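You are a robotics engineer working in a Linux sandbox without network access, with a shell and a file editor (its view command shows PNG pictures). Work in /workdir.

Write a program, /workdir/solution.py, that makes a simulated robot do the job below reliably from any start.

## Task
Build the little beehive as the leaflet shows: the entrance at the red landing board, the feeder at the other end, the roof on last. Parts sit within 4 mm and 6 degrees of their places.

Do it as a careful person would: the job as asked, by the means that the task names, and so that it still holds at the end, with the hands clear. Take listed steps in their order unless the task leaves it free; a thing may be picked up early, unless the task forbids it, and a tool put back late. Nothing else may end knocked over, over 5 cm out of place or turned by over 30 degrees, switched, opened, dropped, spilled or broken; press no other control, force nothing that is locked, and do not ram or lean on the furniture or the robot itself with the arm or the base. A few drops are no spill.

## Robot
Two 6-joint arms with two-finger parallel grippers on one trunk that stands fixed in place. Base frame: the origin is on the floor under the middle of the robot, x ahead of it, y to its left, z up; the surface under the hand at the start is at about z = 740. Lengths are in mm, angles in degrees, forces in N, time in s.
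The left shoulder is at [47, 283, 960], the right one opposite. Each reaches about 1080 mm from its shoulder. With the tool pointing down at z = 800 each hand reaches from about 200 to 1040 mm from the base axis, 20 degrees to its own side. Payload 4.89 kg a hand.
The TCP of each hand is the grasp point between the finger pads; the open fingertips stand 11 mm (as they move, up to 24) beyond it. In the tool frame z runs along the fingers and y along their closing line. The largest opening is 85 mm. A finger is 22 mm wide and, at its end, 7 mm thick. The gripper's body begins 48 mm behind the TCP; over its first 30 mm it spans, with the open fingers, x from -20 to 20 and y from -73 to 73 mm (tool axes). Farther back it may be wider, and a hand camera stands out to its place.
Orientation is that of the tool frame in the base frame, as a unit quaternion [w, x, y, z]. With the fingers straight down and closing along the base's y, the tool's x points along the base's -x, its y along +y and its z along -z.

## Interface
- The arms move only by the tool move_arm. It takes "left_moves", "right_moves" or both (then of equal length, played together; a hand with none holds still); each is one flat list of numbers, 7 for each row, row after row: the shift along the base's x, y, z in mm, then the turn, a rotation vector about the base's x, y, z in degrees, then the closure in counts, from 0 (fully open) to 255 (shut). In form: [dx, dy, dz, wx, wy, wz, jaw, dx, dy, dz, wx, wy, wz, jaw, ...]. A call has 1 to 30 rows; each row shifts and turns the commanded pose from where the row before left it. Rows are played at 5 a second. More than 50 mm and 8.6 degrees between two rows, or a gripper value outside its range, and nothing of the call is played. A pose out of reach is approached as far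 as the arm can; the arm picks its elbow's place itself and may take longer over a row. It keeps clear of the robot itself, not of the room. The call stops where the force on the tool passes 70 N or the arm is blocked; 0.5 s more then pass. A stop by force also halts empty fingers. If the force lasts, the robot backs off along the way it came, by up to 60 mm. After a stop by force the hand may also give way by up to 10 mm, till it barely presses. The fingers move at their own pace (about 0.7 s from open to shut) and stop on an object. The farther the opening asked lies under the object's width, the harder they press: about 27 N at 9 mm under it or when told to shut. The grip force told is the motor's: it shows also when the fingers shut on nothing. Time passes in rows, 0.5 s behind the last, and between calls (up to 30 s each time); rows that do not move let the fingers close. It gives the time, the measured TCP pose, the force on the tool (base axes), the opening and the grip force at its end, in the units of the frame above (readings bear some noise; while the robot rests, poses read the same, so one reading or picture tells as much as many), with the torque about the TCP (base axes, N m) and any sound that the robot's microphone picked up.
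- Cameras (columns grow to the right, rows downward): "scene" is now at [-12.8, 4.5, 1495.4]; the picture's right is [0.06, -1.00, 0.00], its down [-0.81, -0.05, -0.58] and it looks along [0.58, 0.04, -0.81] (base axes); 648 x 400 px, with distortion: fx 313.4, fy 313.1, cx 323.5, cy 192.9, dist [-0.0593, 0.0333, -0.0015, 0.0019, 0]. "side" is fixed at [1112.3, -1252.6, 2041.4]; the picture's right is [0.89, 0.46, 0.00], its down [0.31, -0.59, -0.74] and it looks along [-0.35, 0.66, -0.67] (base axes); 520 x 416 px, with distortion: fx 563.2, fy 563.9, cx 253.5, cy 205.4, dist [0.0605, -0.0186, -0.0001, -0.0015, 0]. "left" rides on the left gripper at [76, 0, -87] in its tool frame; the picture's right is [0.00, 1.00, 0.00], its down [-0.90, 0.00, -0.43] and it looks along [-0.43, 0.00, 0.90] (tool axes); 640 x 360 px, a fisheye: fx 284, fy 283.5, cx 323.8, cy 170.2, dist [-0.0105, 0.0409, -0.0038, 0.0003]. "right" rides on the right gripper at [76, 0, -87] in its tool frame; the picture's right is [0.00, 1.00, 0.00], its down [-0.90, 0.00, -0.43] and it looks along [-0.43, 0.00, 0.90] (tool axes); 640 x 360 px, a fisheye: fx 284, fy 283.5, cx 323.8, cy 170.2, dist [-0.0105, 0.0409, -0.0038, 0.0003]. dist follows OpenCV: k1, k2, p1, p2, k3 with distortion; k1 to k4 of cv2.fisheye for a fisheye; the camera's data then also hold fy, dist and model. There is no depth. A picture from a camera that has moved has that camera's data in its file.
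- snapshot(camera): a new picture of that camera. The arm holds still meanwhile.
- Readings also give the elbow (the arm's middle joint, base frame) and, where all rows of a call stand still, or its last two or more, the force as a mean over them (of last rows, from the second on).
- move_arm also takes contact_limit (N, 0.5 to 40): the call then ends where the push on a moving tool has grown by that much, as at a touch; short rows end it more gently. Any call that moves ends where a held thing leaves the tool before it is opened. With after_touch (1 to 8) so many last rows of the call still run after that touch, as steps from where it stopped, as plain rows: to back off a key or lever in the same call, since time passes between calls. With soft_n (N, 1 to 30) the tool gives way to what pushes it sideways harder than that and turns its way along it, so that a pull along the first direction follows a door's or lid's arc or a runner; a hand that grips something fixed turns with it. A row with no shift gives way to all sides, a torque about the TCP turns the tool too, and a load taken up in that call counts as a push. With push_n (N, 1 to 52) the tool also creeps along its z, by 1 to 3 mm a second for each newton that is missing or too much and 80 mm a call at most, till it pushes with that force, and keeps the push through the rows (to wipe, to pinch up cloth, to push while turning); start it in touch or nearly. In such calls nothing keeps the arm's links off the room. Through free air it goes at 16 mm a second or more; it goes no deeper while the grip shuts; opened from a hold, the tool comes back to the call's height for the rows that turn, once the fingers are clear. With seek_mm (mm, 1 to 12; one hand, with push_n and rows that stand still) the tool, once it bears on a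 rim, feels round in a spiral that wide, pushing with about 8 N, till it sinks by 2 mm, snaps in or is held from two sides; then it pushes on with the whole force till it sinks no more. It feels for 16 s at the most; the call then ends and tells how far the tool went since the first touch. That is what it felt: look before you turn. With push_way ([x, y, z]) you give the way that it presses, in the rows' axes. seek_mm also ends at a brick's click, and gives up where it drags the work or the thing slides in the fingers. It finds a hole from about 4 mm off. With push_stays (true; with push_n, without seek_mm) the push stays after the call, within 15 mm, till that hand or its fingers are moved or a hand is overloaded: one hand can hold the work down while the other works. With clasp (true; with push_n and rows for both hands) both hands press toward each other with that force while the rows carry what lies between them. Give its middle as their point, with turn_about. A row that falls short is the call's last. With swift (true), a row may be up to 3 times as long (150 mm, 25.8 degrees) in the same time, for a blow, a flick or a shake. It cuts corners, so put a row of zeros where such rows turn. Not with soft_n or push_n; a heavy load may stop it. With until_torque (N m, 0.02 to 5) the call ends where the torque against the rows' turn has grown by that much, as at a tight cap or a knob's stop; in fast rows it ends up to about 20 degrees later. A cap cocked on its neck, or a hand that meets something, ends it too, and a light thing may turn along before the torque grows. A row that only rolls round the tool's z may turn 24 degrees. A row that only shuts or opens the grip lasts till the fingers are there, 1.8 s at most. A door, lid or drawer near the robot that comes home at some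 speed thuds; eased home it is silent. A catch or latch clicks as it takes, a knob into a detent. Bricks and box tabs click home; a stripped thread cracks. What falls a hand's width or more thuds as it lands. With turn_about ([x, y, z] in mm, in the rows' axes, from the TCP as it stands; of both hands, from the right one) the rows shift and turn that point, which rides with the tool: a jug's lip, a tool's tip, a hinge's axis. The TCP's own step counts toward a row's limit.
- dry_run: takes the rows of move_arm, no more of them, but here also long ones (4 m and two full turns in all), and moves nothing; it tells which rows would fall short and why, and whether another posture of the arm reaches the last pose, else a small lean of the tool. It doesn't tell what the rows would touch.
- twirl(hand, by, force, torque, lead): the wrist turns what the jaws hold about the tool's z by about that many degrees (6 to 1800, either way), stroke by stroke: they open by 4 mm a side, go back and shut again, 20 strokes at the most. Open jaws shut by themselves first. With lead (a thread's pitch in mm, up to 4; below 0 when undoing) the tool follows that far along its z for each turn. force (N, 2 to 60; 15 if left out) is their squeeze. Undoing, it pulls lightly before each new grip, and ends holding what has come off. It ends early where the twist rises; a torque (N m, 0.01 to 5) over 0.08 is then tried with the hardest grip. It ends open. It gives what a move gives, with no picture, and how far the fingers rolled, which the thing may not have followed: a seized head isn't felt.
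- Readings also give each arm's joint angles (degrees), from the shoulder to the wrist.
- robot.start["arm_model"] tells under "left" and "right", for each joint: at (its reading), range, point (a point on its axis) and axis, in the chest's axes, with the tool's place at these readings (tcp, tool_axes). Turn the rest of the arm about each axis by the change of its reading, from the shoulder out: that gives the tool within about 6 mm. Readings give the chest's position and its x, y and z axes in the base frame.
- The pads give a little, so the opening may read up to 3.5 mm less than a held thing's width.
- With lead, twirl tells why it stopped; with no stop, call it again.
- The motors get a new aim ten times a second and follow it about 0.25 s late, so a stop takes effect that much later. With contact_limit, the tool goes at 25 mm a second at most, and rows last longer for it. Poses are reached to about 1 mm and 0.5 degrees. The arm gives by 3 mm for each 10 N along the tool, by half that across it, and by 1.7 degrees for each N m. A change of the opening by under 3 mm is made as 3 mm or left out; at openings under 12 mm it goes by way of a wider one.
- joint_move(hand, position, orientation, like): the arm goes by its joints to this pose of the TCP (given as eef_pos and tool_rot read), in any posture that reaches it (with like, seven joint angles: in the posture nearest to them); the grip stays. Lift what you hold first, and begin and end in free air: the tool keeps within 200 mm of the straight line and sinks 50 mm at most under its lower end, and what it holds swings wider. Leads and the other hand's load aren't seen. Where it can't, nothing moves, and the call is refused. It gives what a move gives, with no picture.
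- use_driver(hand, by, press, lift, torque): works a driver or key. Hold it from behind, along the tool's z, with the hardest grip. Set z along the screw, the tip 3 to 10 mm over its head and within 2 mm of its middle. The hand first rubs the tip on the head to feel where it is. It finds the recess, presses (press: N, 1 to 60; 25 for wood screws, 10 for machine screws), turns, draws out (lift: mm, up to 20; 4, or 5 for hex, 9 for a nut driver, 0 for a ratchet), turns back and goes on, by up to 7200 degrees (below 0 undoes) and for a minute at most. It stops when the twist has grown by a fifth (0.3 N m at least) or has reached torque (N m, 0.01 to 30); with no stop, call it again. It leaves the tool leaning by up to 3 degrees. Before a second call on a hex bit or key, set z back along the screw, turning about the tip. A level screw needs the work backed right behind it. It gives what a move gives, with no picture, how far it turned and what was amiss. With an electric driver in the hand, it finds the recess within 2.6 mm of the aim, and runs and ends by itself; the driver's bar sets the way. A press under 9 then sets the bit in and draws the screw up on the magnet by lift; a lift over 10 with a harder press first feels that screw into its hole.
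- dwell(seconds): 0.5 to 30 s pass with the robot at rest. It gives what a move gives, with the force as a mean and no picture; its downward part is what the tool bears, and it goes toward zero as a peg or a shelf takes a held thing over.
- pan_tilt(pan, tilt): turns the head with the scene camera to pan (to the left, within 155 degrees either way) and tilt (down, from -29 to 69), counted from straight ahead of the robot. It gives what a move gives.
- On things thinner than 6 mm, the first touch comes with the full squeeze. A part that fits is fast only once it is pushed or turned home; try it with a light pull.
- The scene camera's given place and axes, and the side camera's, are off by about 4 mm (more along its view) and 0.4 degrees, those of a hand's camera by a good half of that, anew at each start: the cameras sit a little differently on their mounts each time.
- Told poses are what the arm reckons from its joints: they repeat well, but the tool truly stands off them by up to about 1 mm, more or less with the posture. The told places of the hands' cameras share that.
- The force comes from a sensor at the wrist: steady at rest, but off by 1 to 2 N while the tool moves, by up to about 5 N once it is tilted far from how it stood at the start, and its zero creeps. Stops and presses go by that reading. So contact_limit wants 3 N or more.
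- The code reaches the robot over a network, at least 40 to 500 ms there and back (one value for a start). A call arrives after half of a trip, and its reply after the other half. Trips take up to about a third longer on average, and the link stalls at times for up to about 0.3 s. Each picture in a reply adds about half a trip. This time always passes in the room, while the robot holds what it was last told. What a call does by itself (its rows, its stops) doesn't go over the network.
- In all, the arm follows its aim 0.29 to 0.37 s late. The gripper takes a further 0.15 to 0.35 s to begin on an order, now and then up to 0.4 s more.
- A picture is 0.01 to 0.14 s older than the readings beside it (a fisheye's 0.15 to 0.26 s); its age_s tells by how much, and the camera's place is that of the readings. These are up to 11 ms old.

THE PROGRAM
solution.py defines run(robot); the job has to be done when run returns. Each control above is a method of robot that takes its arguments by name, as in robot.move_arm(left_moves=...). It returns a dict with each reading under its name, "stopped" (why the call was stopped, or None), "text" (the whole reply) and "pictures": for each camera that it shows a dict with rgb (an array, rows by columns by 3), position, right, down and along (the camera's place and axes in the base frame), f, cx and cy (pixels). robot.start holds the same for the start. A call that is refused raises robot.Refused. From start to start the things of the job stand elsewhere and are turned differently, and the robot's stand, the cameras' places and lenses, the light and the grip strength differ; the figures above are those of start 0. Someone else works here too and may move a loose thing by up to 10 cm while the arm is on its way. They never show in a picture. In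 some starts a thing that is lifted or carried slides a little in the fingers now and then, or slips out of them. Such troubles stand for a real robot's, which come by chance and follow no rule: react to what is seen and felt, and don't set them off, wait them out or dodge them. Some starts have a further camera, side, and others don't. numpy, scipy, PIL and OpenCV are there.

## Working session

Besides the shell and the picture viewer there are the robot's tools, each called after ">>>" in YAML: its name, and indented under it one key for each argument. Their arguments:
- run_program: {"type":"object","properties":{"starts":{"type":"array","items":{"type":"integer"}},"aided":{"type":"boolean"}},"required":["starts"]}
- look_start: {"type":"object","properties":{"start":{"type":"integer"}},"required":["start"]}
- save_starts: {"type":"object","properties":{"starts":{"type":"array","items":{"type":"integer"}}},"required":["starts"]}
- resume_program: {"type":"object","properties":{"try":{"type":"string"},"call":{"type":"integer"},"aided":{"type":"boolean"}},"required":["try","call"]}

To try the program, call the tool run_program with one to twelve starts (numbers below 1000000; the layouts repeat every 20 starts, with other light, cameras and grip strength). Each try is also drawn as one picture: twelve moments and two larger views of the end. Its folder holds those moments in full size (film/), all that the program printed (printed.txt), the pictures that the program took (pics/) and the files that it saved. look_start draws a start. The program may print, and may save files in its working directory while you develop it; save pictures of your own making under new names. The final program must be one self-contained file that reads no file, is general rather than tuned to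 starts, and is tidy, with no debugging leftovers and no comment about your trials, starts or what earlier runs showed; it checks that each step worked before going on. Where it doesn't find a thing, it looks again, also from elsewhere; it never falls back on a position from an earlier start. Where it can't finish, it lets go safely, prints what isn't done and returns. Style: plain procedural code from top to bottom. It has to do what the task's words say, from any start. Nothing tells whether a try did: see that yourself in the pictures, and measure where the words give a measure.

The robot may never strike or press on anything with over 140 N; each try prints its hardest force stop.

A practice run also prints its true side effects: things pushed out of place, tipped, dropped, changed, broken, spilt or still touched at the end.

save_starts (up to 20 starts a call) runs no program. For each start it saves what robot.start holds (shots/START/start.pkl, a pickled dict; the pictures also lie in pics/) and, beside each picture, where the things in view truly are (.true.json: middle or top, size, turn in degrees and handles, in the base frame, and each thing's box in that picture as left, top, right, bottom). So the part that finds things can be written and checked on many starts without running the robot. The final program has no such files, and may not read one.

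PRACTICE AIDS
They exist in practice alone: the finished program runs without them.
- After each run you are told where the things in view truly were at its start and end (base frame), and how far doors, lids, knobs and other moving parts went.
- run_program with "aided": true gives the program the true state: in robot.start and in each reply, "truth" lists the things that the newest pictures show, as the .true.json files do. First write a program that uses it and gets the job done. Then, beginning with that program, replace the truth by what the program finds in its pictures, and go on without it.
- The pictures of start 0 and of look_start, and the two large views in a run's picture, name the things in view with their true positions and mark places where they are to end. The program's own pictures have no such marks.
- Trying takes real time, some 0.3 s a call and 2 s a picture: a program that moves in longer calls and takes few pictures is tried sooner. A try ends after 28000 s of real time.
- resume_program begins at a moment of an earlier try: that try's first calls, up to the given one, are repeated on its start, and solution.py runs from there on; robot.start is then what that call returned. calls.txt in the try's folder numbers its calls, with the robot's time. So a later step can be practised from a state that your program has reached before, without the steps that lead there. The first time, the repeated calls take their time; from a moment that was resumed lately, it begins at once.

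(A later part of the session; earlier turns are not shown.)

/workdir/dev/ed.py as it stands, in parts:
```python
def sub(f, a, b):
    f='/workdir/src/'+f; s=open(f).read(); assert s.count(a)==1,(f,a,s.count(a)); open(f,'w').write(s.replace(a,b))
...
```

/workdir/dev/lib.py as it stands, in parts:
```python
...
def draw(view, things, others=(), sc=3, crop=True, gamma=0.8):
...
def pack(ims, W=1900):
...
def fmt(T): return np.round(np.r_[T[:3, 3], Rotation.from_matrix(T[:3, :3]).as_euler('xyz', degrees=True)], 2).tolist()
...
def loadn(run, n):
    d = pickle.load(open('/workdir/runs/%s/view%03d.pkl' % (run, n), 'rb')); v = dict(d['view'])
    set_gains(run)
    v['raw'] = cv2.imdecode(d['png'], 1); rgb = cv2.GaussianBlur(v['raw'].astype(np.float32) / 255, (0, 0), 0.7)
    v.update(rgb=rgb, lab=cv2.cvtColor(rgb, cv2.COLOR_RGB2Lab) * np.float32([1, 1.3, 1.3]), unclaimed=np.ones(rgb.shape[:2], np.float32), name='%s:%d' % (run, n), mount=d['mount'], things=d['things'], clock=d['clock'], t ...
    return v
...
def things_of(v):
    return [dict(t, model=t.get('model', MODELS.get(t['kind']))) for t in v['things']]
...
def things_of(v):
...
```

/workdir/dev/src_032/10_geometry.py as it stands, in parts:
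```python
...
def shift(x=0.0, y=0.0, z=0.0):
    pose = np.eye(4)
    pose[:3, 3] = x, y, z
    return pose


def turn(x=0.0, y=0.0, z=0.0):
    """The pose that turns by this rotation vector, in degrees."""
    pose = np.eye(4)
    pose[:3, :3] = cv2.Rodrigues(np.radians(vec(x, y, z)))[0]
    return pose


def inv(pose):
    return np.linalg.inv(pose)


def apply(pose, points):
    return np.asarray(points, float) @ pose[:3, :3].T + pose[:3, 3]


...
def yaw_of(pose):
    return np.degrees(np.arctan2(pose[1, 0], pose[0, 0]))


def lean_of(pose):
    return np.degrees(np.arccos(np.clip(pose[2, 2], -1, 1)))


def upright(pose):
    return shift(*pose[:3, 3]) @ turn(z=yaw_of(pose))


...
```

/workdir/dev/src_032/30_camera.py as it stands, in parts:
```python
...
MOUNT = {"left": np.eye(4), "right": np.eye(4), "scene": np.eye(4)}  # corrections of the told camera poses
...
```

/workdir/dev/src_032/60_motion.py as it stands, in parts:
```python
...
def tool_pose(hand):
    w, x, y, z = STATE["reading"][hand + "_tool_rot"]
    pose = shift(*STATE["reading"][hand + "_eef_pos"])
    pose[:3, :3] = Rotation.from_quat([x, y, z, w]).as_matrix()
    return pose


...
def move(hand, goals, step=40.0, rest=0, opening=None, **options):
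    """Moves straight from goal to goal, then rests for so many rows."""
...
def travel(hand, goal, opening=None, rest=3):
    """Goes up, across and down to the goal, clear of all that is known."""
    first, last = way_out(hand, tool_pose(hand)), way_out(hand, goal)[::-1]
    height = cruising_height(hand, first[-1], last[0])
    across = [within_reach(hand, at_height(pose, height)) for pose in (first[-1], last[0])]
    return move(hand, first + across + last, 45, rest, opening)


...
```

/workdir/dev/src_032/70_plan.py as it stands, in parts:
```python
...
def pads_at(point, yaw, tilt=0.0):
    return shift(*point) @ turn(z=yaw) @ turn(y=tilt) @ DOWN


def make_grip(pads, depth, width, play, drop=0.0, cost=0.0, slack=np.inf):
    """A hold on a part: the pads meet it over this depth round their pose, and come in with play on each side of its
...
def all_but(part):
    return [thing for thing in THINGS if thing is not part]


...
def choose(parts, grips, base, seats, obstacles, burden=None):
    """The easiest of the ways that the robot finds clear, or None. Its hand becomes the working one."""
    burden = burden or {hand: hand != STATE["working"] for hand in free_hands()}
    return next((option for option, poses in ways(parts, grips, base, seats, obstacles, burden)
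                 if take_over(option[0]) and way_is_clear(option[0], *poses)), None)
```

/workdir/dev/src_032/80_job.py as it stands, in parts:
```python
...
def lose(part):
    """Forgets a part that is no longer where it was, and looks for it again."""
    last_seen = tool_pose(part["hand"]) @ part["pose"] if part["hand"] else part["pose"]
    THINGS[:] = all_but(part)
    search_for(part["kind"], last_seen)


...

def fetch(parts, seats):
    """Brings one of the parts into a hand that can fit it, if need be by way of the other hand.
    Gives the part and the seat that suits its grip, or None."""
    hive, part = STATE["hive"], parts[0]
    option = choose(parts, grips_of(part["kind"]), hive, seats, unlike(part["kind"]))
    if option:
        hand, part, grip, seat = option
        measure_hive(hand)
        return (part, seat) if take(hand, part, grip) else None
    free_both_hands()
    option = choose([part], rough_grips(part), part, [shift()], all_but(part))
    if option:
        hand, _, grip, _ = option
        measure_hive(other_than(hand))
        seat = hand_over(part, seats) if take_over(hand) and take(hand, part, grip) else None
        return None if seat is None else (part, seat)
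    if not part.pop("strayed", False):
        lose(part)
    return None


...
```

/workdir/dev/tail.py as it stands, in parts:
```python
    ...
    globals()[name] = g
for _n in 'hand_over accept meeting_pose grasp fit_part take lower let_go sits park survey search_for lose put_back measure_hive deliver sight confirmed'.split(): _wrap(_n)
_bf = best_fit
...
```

```bash
cd /workdir && cat dev/x5.py | head -60; sed -n 1440,1500p runs/031_start227/log.txt | cut -c1-200; for s in 220 223 224 226 227 233; do echo == $s; cat runs/031_start$s/printed.txt; grep -n "DROP\|< confirmed True\|fit_part False" runs/031_start$s/log.txt | cut -c1-160; done
```

```text
# ---- resume hook: _RESUME = (run, view, first step, last step, working hand)
def build_hive():
    run_, n, first, last, hand = _RESUME
    d = _pk.load(open('/workdir/runs/%s/view%03d.pkl' % (run_, n), 'rb'))
    rb = STATE['robot']
    if 'arm_model' not in rb.start: rb.start['arm_model'] = _pk.load(open('/workdir/shots/%d/start.pkl' % (int(run_.split('start')[1]) % 20), 'rb'))['arm_model']
    MOUNT.update(d['mount']); GAINS.update(d['gains']); _N[0] = 200
    THINGS[:] = [dict(t, model=t.get('model', MODELS.get(t['kind']))) for t in d['things']]
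    STATE['hive'] = hive = THINGS[0]; STATE['working'] = hand
    for t in THINGS:
        if t['kind'] == 'rack' and 'holds' not in t:
            w = np.ptp(t['model']['boxes'][0, 0]); y = t['pose'][1, 3] - hive['pose'][1, 3]
            t['holds'] = 'side wall' if w > 200 else 'frame' if w < 100 else 'plain wall' if y > 310 else 'entrance wall'
            t['model'] = shape([], plain=KINDS[t['holds']][3])
    for t in [t for t in THINGS if t['hand']]:
        STATE['opening'][t['hand']] = 0
        if not is_holding(t['hand'], t['grip']): lose(t)
    done = first
    while done < last and fit_part(*STEPS[done]): done += 1
    park(STATE['working'])
    return STEPS[done:]

_begin = begin
def begin(robot):
    robot.start.setdefault("chest position", [0, 0, 960]); _begin(robot)
1725.1      . 532 r 19  [447.3, -216.3, 946.3] err [-0.8, 0.2, -0.2] [-0.0, 0.0, -0.3] F [0.8, -0.8, -2.4] [0.04, 0.01, -0.03] w 85.0 0.0 
1725.1      LOOK 162 right 
1729.8      . 534 r 19  [515.4, -215.9, 946.2] err [-0.4, 0.6, -0.3] [-0.4, -0.0, 0.5] F [0.0, 0.6, -1.2] [-0.09, 0.05, 0.01] w 85.0 0.0 
1729.8      LOOK 163 right 
1729.8      fit frame  d [-0.81, -2.27, 0.03, -2.87, -0.97, -0.59] sup 0.22 n 662 [482.7, -267.3, 773.2, 24.7, -0.0, 179.8]
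1729.8      > find 
1729.8      < find ()
1729.8      fit frame  d [0.09, -10.87, -5.06, -16.2, 0.09, -0.04] sup 0.41 n 366 [482.7, -244.0, 764.5, 8.5, 0.1, 179.8]
1729.8     < confirmed True frame[482.7, -244.0, 764.5, 8.5, 0.1, 179.8]m0.41
1729.8    < search_for True
1729.8   < lose None
1729.8   > choose 
1729.8   < choose None
1729.8   > choose 
1729.8   < choose None
1729.8   > choose 
1729.8   < choose None
1729.8   > choose 
1729.8   < choose None
1729.8   > lose (frame[482.7, -244.0, 764.5, 8.5, 0.1, 179.8]m0.41)
1729.8    > search_for (frame, [482.7, -244.0, 764.5, 8.5, 0.1, 179.8])
1766.6     . 536 r 30  [488.9, -240.9, 1060.4] err [1.2, -1.2, 0.3] [-0.4, -0.1, -0.1] F [0.0, 0.5, 0.1] [-0.03, 0.0, 0.0] w 85.0 0.0 
1768.9     . 537 r 8  [482.6, -243.9, 1060.3] err [-0.1, 0.1, 0.2] [-0.1, 0.1, -0.1] F [0.0, 0.2, 0.3] [0.02, -0.02, 0.02] w 85.0 0.0 
1768.9     LOOK 164 right 
1773.0     . 539 r 16  [483.0, -243.8, 1059.4] err [0.3, 0.2, -0.7] [0.1, 0.1, 0.3] F [-0.2, -0.1, 0.1] [0.04, -0.04, -0.01] w 85.0 0.0 
1773.0     LOOK 165 right 
1777.2     . 541 r 16  [482.8, -243.8, 1060.6] err [0.1, 0.2, 0.5] [-0.3, 0.0, -0.3] F [-0.5, -0.2, 0.2] [0.04, -0.06, 0.03] w 85.0 0.0 
1777.2     LOOK 166 right 
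1777.2     > find 
1777.2     < find (frame[481.6, -234.8, 763.8, 2.8, -0.9, -179.9]m0.39, frame[478.3, -377.0, 773.9, 0.3, 2.5, 89.7]m0.29)
1777.2     > confirmed (frame, frame[481.6, -234.8, 763.8, 2.8, -0.9, -179.9]m0.39, (view, view, view))
1814.0      . 543 r 30  [517.7, -267.0, 1060.1] err [1.6, -0.6, -0.5] [-0.1, -0.0, -0.0] F [-1.2, 0.2, 2.8] [-0.09, -0.28, 0.0] w 85.0 0.0 
1816.3      . 544 r 8  [515.5, -266.2, 941.7] err [-0.6, 0.2, 0.4] [-0.1, -0.0, -0.0] F [-0.4, 0.0, 3.2] [-0.1, -0.14, 0.03] w 85.0 0.0 
1816.3      LOOK 167 right 
1821.1      . 546 r 19  [448.9, -266.2, 941.5] err [0.5, 0.2, 0.2] [-0.0, -0.2, 0.2] F [0.3, -1.4, 1.3] [0.19, 0.06, 0.08] w 85.0 0.0 
1821.1      LOOK 168 right 
1825.8      . 548 r 19  [448.2, -198.4, 941.3] err [-0.2, 0.3, 0.0] [0.2, -0.0, 0.0] F [0.7, -0.9, -2.2] [0.09, 0.01, -0.02] w 85.0 0.0 
1825.8      LOOK 169 right 
1830.5      . 550 r 19  [516.5, -198.1, 941.2] err [0.4, 0.6, -0.1] [0.1, -0.2, -0.2] F [0.3, 0.7, -0.8] [-0.1, 0.1, 0.01] w 85.0 0.0 
1830.5      LOOK 170 right 
1830.5      fit frame  d [-0.11, 2.63, -0.03, 3.08, 0.91, -0.24] sup 0.46 n 361 [482.4, -239.9, 763.9, 5.9, 0.1, 179.8]
1830.5      > find 
1830.5      < find ()
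1830.5      fit frame  d [-0.03, 0.31, 0.03, 0.4, 0.01, 0.01] sup 0.46 n 361 [482.4, -240.5, 764.0, 6.3, 0.1, 179.8]
1830.5     < confirmed True frame[482.4, -240.5, 764.0, 6.3, 0.1, 179.8]m0.46
1830.5    < search_for True
1830.5   < lose None
1830.5   > choose 
1830.5   < choose None
1830.5   > choose 
1830.5   < choose None
1830.5   > choose 
1830.5   < choose None
1830.5   > choose 
1830.5   < choose None
1830.5   > lose (frame[482.4, -240.5, 764.0, 6.3, 0.1, 179.8]m0.46)
1830.5    > search_for (frame, [482.4, -240.5, 764.0, 6.3, 0.1, 179.8])
1867.3     . 552 r 30  [488.0, -235.0, 1059.8] err [0.4, -0.9, -0.3] [0.1, -0.1, 0.2] F [0.5, 0.8, 0.1] [-0.08, 0.09, -0.01] w 85.0 0.0 
1869.6     . 553 r 8  [481.7, -240.7, 1060.8] err [-0.7, -0.2, 0.7] [0.1, -0.2, -0.1] F [-0.2, 0.2, 0.1] [-0.01, -0.02, 0.0] w 85.0 0.0 
1869.6     LOOK 171 right 
1873.7     . 555 r 16  [482.5, -240.7, 1059.4] err [0.1, -0.2, -0.7] [0.1, 0.0, 0.1] F [-0.2, -0.2, 0.2] [0.06, -0.03, -0.02] w 85.0 0.0 
== 220
FAILED frame
FAILED frame
FAILED frame
The hive is built.
859: 765.8     DROP frame 5 15
894: 841.1      < confirmed True frame[602.1, -261.1, 753.8, -0.0, 0.0, 179.9]m0.63
1054: 996.8     DROP frame 6 19
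1104:1128.7      < confirmed True frame[611.8, -316.3, 738.5, 0.4, 0.0, 178.4]m0.40
1160:1259.7      < confirmed True frame[602.1, -332.8, 754.0, 0.9, 0.0, -0.2]m0.38
1211:1391.0      < confirmed True frame[602.0, -333.4, 754.0, 0.5, 0.0, -0.2]m0.39
1263:1523.0      < confirmed True frame[602.0, -332.9, 753.9, -0.8, -0.1, 179.8]m0.40
1314:1654.2      < confirmed True frame[602.1, -333.2, 753.9, -0.7, -0.0, 179.8]m0.47
1365:1785.0      < confirmed True frame[602.0, -333.1, 753.9, -0.7, -0.0, 179.8]m0.43
1417:1917.2      < confirmed True frame[602.2, -331.7, 753.9, 1.6, -0.0, -0.3]m0.39
1469:2049.1      < confirmed True frame[602.2, -331.8, 753.9, 1.5, -0.0, -0.3]m0.50
1473:2049.1  < fit_part False
1522:2180.2      < confirmed True frame[602.0, -331.3, 753.9, 1.8, -0.0, -0.3]m0.50
1574:2312.5      < confirmed True frame[602.1, -332.7, 753.9, 0.9, -0.0, -0.2]m0.42
1625:2443.6      < confirmed True frame[602.1, -332.8, 753.9, 0.9, -0.1, -0.2]m0.42
1677:2575.3      < confirmed True frame[602.1, -332.2, 754.1, -1.2, 0.1, 179.8]m0.50
1728:2706.3      < confirmed True frame[602.0, -332.4, 754.1, -1.2, 0.0, 179.8]m0.43
1779:2837.8      < confirmed True frame[602.0, -332.7, 753.9, 1.0, -0.1, -0.2]m0.50
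1830:2969.2      < confirmed True frame[602.1, -331.9, 753.8, -1.5, 0.0, 179.7]m0.42
1881:3100.3      < confirmed True frame[601.9, -332.3, 754.0, 1.2, -0.0, -0.3]m0.50
1932:3231.7      < confirmed True frame[602.1, -332.6, 753.9, -1.0, 0.1, 179.8]m0.44
1936:3231.7  < fit_part False
1986:3363.8      < confirmed True frame[602.0, -332.1, 754.1, 1.4, -0.0, -0.2]m0.42
2037:3494.9      < confirmed True frame[602.2, -332.9, 753.9, -0.8, 0.1, 179.7]m0.46
2088:3625.6      < confirmed True frame[602.1, -332.7, 753.8, 1.0, -0.1, -0.2]m0.44
2139:3756.5      < confirmed True frame[602.1, -332.1, 753.9, 1.3, -0.0, -0.3]m0.41
2191:3888.5      < confirmed True frame[602.1, -332.0, 753.9, 1.4, -0.1, -0.3]m0.50
2242:4019.6      < confirmed True frame[602.2, -332.4, 753.9, -1.2, -0.0, 179.8]m0.41
2293:4150.5      < confirmed True frame[602.1, -332.2, 753.9, 1.3, -0.0, -0.2]m0.42
2345:4282.9      < confirmed True frame[602.0, -332.6, 753.9, 1.1, 0.0, -0.3]m0.41
2396:4414.1      < confirmed True frame[602.1, -332.0, 753.9, 1.4, -0.0, -0.2]m0.41
2400:4414.1  < fit_part False
== 223
The hive is built.
786: 698.6     DROP frame 5 15
821: 774.4      < confirmed True frame[501.1, -227.2, 757.2, 0.2, 3.2, 178.3]m0.57
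982: 932.9     DROP frame 11 19
1084:1254.0      < confirmed True frame[379.1, 18.9, 807.8, 70.9, -51.2, 96.7]m0.35
== 224
FAILED frame
FAILED frame
FAILED frame
FAILED crown board
FAILED cork
The hive is built.
791: 664.2     DROP frame 13 18
991:1174.3     DROP frame 16 20
3088:3644.0  < fit_part False
3198:4086.6  < fit_part False
3278:4417.6  < fit_part False
3815:4913.8      < confirmed True crown board[505.7, -317.3, 739.5, -0.1, 0.0, 85.6]m0.55
4834:5767.3      < confirmed True crown board[503.3, -318.3, 739.5, -0.1, 0.0, 87.0]m0.56
6328:6964.7      < confirmed True crown board[514.6, -403.3, 739.4, -0.1, 0.1, 87.7]m0.56
6332:6964.7  < fit_part False
7398:8514.9      < confirmed True cork[657.6, 37.1, 791.3, 57.2, 4.9, 177.3]m0.44
7406:8514.9  < fit_part False
== 226
The hive is built.
828: 747.1     DROP frame 3 15
863: 824.4      < confirmed True frame[544.7, -259.4, 753.4, 0.4, 0.0, -0.0]m0.49
1024: 988.0     DROP frame 11 19
1059:1066.7      < confirmed True frame[473.5, -138.9, 882.6, 89.6, 1.9, 135.3]m0.32
== 227
solution.py:1871: UserWarning: Gimbal lock detected. Setting third angle to zero since it is not possible to uniquely determine all angles.
  log('<', name, _short(r), *([_short(a[name != 'sits'] if name != 'confirmed' else THINGS[-1])] if name in ('sits', 'take', 'confirmed', 'grasp') else []))
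solution.py:1861: UserWarning: Gimbal lock detected. Setting third angle to zero since it is not possible to uniquely determine all angles.
  if isinstance(x, (list, tuple)): return '(' + ', '.join(_short(i) for i in x[:6]) + ')'
FAILED frame
The hive is built.
829: 688.7     DROP frame 13 19
864: 761.9      < confirmed True frame[482.7, -240.0, 764.0, 6.0, 0.1, 179.8]m0.43
963: 863.8     DROP frame 8 19
998: 936.5      < confirmed True frame[477.0, -266.2, 788.6, -0.1, 75.5, 179.7]m0.35
1352:1427.9     < confirmed True frame[482.6, -243.8, 764.3, 8.4, 0.1, 179.7]m0.44
1388:1528.5     < confirmed True frame[482.4, -240.8, 764.0, 6.4, 0.1, 179.8]m0.46
1448:1729.8     < confirmed True frame[482.7, -244.0, 764.5, 8.5, 0.1, 179.8]m0.41
1484:1830.5     < confirmed True frame[482.4, -240.5, 764.0, 6.3, 0.1, 179.8]m0.46
1545:2031.6     < confirmed True frame[482.6, -240.3, 763.8, 6.1, 0.1, 179.8]m0.43
1548:2031.6  < fit_part False
1735:2258.3      < confirmed True roof[336.8, 307.7, 739.3, -0.0, 0.0, 96.0]m0.47
1788:2392.5      < confirmed True roof[338.2, 307.7, 739.2, -0.1, 0.0, 96.2]m0.46
== 233
The hive is built.
787: 690.0     DROP frame 0 15
822: 764.9      < confirmed True frame[500.2, -161.4, 753.8, -0.4, 0.2, -0.1]m0.49
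983: 921.5     DROP frame 14 19
1021:1004.7      < confirmed True frame[436.6, 126.4, 781.8, -0.3, 0.1, 0.2]m0.42
```

```bash
cd /workdir && sed -n 1100,1175p runs/031_start220/log.txt | grep -v " \. " | cut -c1-220; cat > dev/t83.py <<'E'
exec(open('/workdir/dev/lib.py').read())
ims=[]
for run,ns in (('031_start220',[int(a) for a in sys.argv[1:3]]),('031_start227',(167,169))):
    for n in ns:
        v=loadn(run,n); MOUNT.update(v['mount']); th=things_of(v)
        ims.append(draw(v,[t for t in th if t['kind']=='frame'],th,sc=1.5,crop=False))
    print(run,[(t['kind'],fmt(t['pose'])) for t in th if t['kind'] in('frame','floor','leaflet')])
    print([(t['name'],np.round(t['centre']).tolist(),t['tilt']) for t in v['truth'] if 'frame' in t['name']])
cv2.imwrite('dev/v.png',pack(ims,1930))
E
```

```text
1128.7       > find 
1128.7       < find (frame[611.8, -316.4, 738.5, 0.5, 0.0, 178.3]m0.40)
1128.7       fit frame  d [0.1, -0.52, 0.03, -0.62, 0.05, -0.02] sup 0.40 n 526 [602.8, -313.9, 761.9, -1.1, 0.0, 178.7]
1128.7       fit frame  d [0.04, -0.04, -0.02, -0.05, -0.02, 0.01] sup 0.40 n 228 [611.8, -316.3, 738.5, 0.4, 0.0, 178.4]
1128.7      < confirmed True frame[611.8, -316.3, 738.5, 0.4, 0.0, 178.4]m0.40
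1128.7     < search_for True
1128.7    < lose None
1128.7   < deliver False
1128.7   > choose 
1128.7   < choose None
1128.7   > choose 
1128.7   < choose None
1128.7   > choose 
1128.7   < choose (right, frame[601.6, -333.5, 753.1, -0.1, 0.0, -0.1]m0.66, grip[-0.0, 0.0, 105.9, 180.0, 0.0, 180.0], [-18.0, 0.0, 17.5, 0.0, 0.0, 90.0])
1128.7   > measure_hive (right)
1167.9    LOOK 110 right 
1176.3    LOOK 111 right 
1176.3    best floor  1 d [1.1, -0.1, 0.3, 0.0, 0.0, -0.0] sup 0.54
1176.3    best floor  1 d [1.1, -0.1, 0.3, 0.0, 0.0, -0.0] sup 0.54
1176.3    fit floor  d [-0.01, 0.0, 0.16, 0.0, 0.0, 0.01] sup 0.54 n 2226 [535.3, 9.0, 763.8, 0.1, 0.0, -90.3]
1176.3   < measure_hive None
1176.3   > take (right, frame[601.6, -333.5, 753.1, -0.1, 0.0, -0.1]m0.66, grip[-0.0, 0.0, 105.9, 180.0, 0.0, 180.0])
1182.8    > grasp (right, frame[601.6, -333.5, 753.1, -0.1, 0.0, -0.1]m0.66, grip[-0.0, 0.0, 105.9, 180.0, 0.0, 180.0])
1182.8     LOOK 112 right 
1182.8     fit frame  d [0.97, -0.61, 0.06, 0.0, 0.01, -0.09] sup 0.77 n 65 [602.5, -334.1, 753.1, -0.1, 0.0, -0.2]
1190.9    < grasp False frame[602.5, -334.1, 753.1, -0.1, 0.0, -0.2]m0.77
1190.9    > lose (frame[602.5, -334.1, 753.1, -0.1, 0.0, -0.2]m0.77)
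1190.9     > search_for (frame, [602.5, -334.1, 753.1, -0.1, 0.0, -0.2])
1196.0      LOOK 113 right 
1200.5      LOOK 114 right 
1204.9      LOOK 115 right 
1204.9      > find 
1204.9      < find (frame[601.6, -343.6, 753.9, 5.8, -0.4, 179.8]m0.49)
1204.9      > confirmed (frame, frame[601.6, -343.6, 753.9, 5.8, -0.4, 179.8]m0.49, (view, view, view))
1244.6       LOOK 116 right 
1249.6       LOOK 117 right 
1254.7       LOOK 118 right 
1259.7       LOOK 119 right 
1259.7       fit frame  d [-0.19, -4.32, 0.29, -5.29, 0.39, -0.08] sup 0.37 n 468 [602.1, -335.0, 753.9, 0.5, -0.0, 179.8]
1259.7       > find 
1259.7       < find (frame[602.1, -332.9, 754.0, 0.9, 0.0, -0.2]m0.38)
1259.7       fit frame  d [0.01, -0.87, 0.05, -1.19, -0.01, 0.0] sup 0.38 n 467 [602.1, -333.2, 754.0, -0.7, -0.0, 179.8]
1259.7       fit frame  d [-0.0, 0.05, -0.0, 0.07, -0.0, -0.0] sup 0.38 n 467 [602.1, -332.8, 754.0, 0.9, 0.0, -0.2]
1259.7      < confirmed True frame[602.1, -332.8, 754.0, 0.9, 0.0, -0.2]m0.38
1259.7     < search_for True
1259.7    < lose None
1259.7   < take False frame[602.5, -334.1, 753.1, -0.1, 0.0, -0.2]m0.77
1259.7   > choose 
1259.7   < choose (right, frame[602.1, -332.8, 754.0, 0.9, 0.0, -0.2]m0.38, grip[-0.0, 0.0, 105.9, 180.0, 0.0, 180.0], [-18.0, 0.0, 17.5, 0.0, 0.0, 90.0])
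1259.7   > measure_hive (right)
1299.5    LOOK 120 right 
1306.8    LOOK 121 right 
1306.8    best floor  1 d [-0.4, -0.0, -0.1, 0.0, 0.0, 0.0] sup 0.55
1306.8    best floor  1 d [-0.4, -0.0, -0.1, 0.0, 0.0, 0.0] sup 0.55
1306.8    fit floor  d [0.0, 0.0, -0.04, 0.0, 0.0, -0.0] sup 0.55 n 2224 [535.3, 9.4, 763.7, 0.1, 0.0, -90.3]
1306.8   < measure_hive None
```

```bash
cd /workdir && sed -n 1118,1128p runs/031_start220/log.txt | cut -c1-220;  python3 dev/t83.py 112 117
```

```text
1175.2    . 398 r 30  [535.5, 10.2, 972.6] err [0.1, 0.1, 0.2] [-0.1, -0.2, -0.3] F [-0.5, 0.3, 0.7] [-0.04, -0.07, 0.01] w 84.8 0.0 
1176.3    . 399 r 1  [535.5, 10.0, 972.5] err [0.1, -0.1, 0.1] [0.3, -0.2, 0.2] F [-0.9, -0.3, 0.7] [0.05, -0.12, 0.02] w 84.8 0.0 
1176.3    LOOK 111 right 
1176.3    best floor  1 d [1.1, -0.1, 0.3, 0.0, 0.0, -0.0] sup 0.54
1176.3    best floor  1 d [1.1, -0.1, 0.3, 0.0, 0.0, -0.0] sup 0.54
1176.3    fit floor  d [-0.01, 0.0, 0.16, 0.0, 0.0, 0.01] sup 0.54 n 2226 [535.3, 9.0, 763.8, 0.1, 0.0, -90.3]
1176.3   < measure_hive None
1176.3   > take (right, frame[601.6, -333.5, 753.1, -0.1, 0.0, -0.1]m0.66, grip[-0.0, 0.0, 105.9, 180.0, 0.0, 180.0])
1182.8    . 401 r 21  [601.4, -332.9, 903.7] err [-0.2, 0.5, -0.3] [-0.2, -0.2, -0.2] F [-1.0, -0.1, 0.3] [0.01, -0.14, 0.02] w 84.8 0.0 
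1182.8    > grasp (right, frame[601.6, -333.5, 753.1, -0.1, 0.0, -0.1]m0.66, grip[-0.0, 0.0, 105.9, 180.0, 0.0, 180.0])
1182.8     LOOK 112 right 
031_start220 [('floor', [535.3, 9.05, 763.78, 0.06, 0.02, -90.34]), ('leaflet', [747.55, -10.31, 743.17, -29.84, 0.01, -82.92]), ('frame', [601.73, -297.43, 752.94, -0.03, -0.06, -0.07]), ('frame', [611.76, -316.35, 738.45, 0.44, 0.03, 178.35]), ('frame', [601.6, -343.57, 753.88, 5.81, -0.39, 179.83])]
[('comb frame', [535.0, -80.0, 828.0], 0), ('comb frame', [603.0, -297.0, 800.0], 0), ('comb frame', [603.0, -334.0, 800.0], 0), ('comb frame', [603.0, -315.0, 808.0], 0), ('comb frame', [535.0, 64.0, 828.0], 0)]
031_start227 [('floor', [484.38, -89.06, 764.08, 0.04, -0.02, -89.92]), ('leaflet', [692.79, -89.49, 743.02, -29.62, 0.03, -95.69]), ('frame', [481.57, -234.81, 763.78, 2.82, -0.86, -179.92])]
[('comb frame', [484.0, -180.0, 828.0], 0), ('comb frame', [484.0, -35.0, 828.0], 0), ('comb frame', [484.0, -108.0, 828.0], 0), ('comb frame', [484.0, -71.0, 828.0], 0), ('comb frame', [483.0, -237.0, 810.0], 8)]
```

View /workdir/dev/v.png

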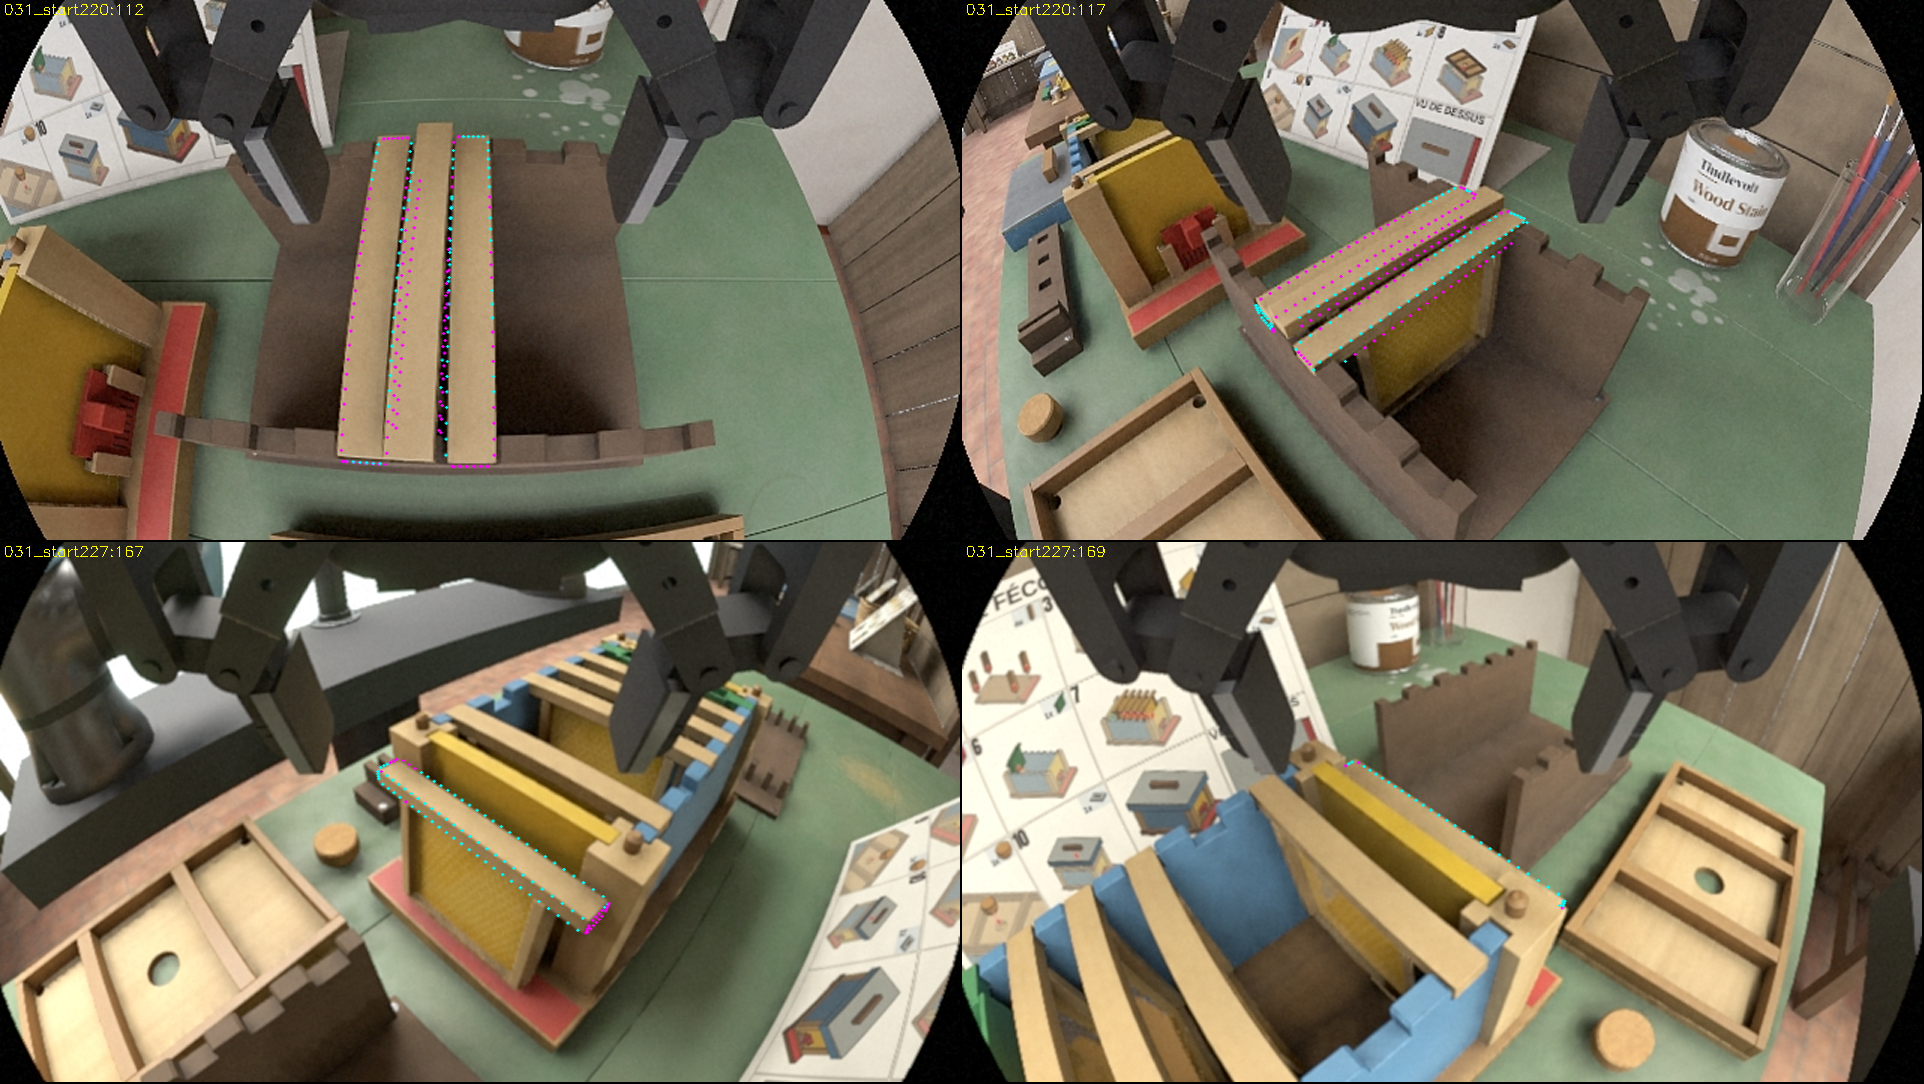

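```bash
cd /workdir && grep -n -A8 "def model_of\|def make_thing" src/*.py | head -40; python3 - <<'E'
exec(open('dev/ed.py').read())
sub('80_job.py','''def fetch(parts, seats):''','''def stand_up(part):
    """Makes room round a part that leans on something: the shut fingertips press on its top and draw it upright."""
    def top_of(pose):
        return shift(*apply(pose, (0, 0, part["model"]["boxes"][:, 2].max())))

    above = inv(part["pose"]) @ top_of(part["pose"]) @ turn(z=yaw_of(part["pose"]))
    touches = [make_grip(above @ pads_at((x, 0, 7), yaw), 0, 0, 0, cost=abs(x) / 10)
               for x in (0, -25, 25) for yaw in (90, 270)]
    option = 2 < lean_of(part["pose"]) < 35 and choose([part], touches, part, [shift()], all_but(part))
    if option:
        hand, _, touch, _ = option
        start, draw = part["pose"] @ touch["pose"], top_of(upright(part["pose"])) @ inv(top_of(part["pose"]))
        if not (travel(hand, shift(z=30) @ start, 0) or move(hand, [start], 4, 2, contact_limit=4)):
            if move(hand, [shift(z=-12) @ start], 0.8, contact_limit=3):
                move(hand, [draw @ tool_pose(hand)], 1.5, 2, push_n=5)
        move(hand, [shift(z=30) @ tool_pose(hand)], 4)


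def fetch(parts, seats):''')
sub('80_job.py','''    if not part.pop("strayed", False):
        lose(part)''','''    if not part.pop("strayed", False):
        stand_up(part)
        lose(part)''')
E
sed -i "s/for _n in 'hand_over accept/for _n in 'stand_up hand_over accept/" dev/tail.py
cat > dev/x5b.py <<'E'
_RESUME = ('031_start227', 171, 14, 15, 'right')
E
dev/build.sh dev/tail.py dev/x5.py dev/x5b.py; sed -n 550,556p runs/031_start227/calls.txt; cat dev/tr.py
```

```text
src/40_fit.py:7:def model_of(kind, toppled):
src/40_fit.py-8-    """Some parts show more of their edges once they have toppled."""
src/40_fit.py-9-    return MODELS.get("lying " + kind, MODELS[kind]) if toppled else MODELS[kind]
src/40_fit.py-10-
src/40_fit.py-11-
src/40_fit.py:12:def make_thing(kind, pose):
src/40_fit.py-13-    return {"kind": kind, "model": model_of(kind, lean_of(pose) > 25), "pose": pose, "hand": None}
src/40_fit.py-14-
src/40_fit.py-15-
src/40_fit.py-16-def pose_in(view, thing):
src/40_fit.py-17-    return view["tool"] @ thing["pose"] if thing["hand"] else thing["pose"]
src/40_fit.py-18-
src/40_fit.py-19-
src/40_fit.py-20-def hidden(view, points, things):
1945 solution.py
550 1830.5 s move_arm
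551 1830.6 s snapshot
552 1867.3 s move_arm
553 1869.6 s move_arm
554 1869.7 s snapshot
555 1873.7 s move_arm
556 1873.8 s snapshot
import sys,re
# tr.py run t0 t1 [level]: the main lines of a log between two times
run=sys.argv[1]; t0,t1=float(sys.argv[2]),float(sys.argv[3]); lvl=int(sys.argv[4]) if len(sys.argv)>4 else 0
for l in open('/workdir/runs/%s/log.txt'%run):
    try: t=float(l[:6])
    except ValueError: print(l.rstrip()); continue
    s=l[7:].strip()
    if not t0<=t<=t1: continue
    if lvl==0 and not (re.match(r'(< (choose|take|confirmed|sits|lower|search_for|find )|> (fit_part|put_back|set_anew)|DROP|height|DRY)',s) or 'TRUE' in s or ('STOP' in s and ' cl' not in s[:20])): continue
    if lvl==1 and re.match(r'(fit (rails|notch|post\'s)|best rack|[<>] sight|> (find|choose|lower|deliver|sits|confirmed|lose|take)|< (lose|let_go))',s): continue
    print(l[:6],re.sub(r'\.\d(?=[,\]])','',s).replace(', ',',')[:190])
```

>>> resume_program:
  try: "031_start227"
  call: 554
  aided: true

```text
start 227: the program ran to its end; ended at 2197 s after 71 calls; force stops 0; side effects: none; picture: runs/033_start227/film.png
truly, at the start (base frame, mm): grooved post middle [320.0, 30.0, 810.0], turned -90.0 degrees; grooved post middle [320.0, -28.0, 810.0], turned -90.0 degrees; grooved post middle [320.0, -86.0, 810.0], turned -90.0 degrees; grooved post middle [320.0, -144.0, 810.0], turned -90.0 degrees; notched side wall middle [602.0, 218.0, 803.0], turned -90.0 degrees; notched side wall middle [560.0, 218.0, 803.0], turned -90.0 degrees; plain end wall middle [518.0, 288.0, 803.0], turned -90.0 degrees; entrance wall middle [513.0, 148.0, 803.0], turned -90.0 degrees; entrance slide middle [320.0, -186.0, 781.0], turned 0.0 degrees; syrup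 feeder middle [552.0, -325.0, 799.0], turned -90.0 degrees; comb frame middle [552.0, -361.0, 800.0], turned -90.0 degrees; comb frame middle [552.0, -397.0, 800.0], turned -90.0 degrees; comb frame middle [552.0, -433.0, 800.0], turned -90.0 degrees; comb frame middle [552.0, -469.0, 800.0], turned -90.0 degrees; comb frame middle [552.0, -505.0, 800.0], turned -90.0 degrees; crown board middle [346.0, -427.0, 752.0], turned -87.0 degrees
truly, at the end (base frame, mm): grooved post middle [418.0, -208.0, 815.0], turned -180.0 degrees; grooved post middle [417.0, 28.0, 815.0], turned 90.0 degrees; grooved post middle [552.0, 28.0, 815.0], turned 0.0 degrees; grooved post middle [552.0, -208.0, 815.0], turned -89.0 degrees; notched side wall middle [417.0, -89.0, 819.0], turned 90.0 degrees; notched side wall middle [551.0, -89.0, 819.0], turned -90.0 degrees; plain end wall middle [484.0, 28.0, 819.0], turned 0.0 degrees; entrance wall middle [485.0, -213.0, 819.0], turned 0.0 degrees; entrance slide middle [486.0, -225.0, 787.0], turned 0.0 degrees; syrup feeder middle [484.0, 1.0, 827.0], turned 90.0 degrees; comb frame middle [484.0, -180.0, 828.0], turned -90.0 degrees; comb frame middle [484.0, -35.0, 828.0], turned -90.0 degrees; comb frame middle [484.0, -108.0, 828.0], turned -90.0 degrees; comb frame middle [484.0, -71.0, 828.0], turned -90.0 degrees; comb frame middle [484.0, -143.0, 828.0], turned -90.0 degrees; crown board middle [346.0, -427.0, 752.0], turned -87.0 degrees
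Not fitted: crown board, cork, roof
```

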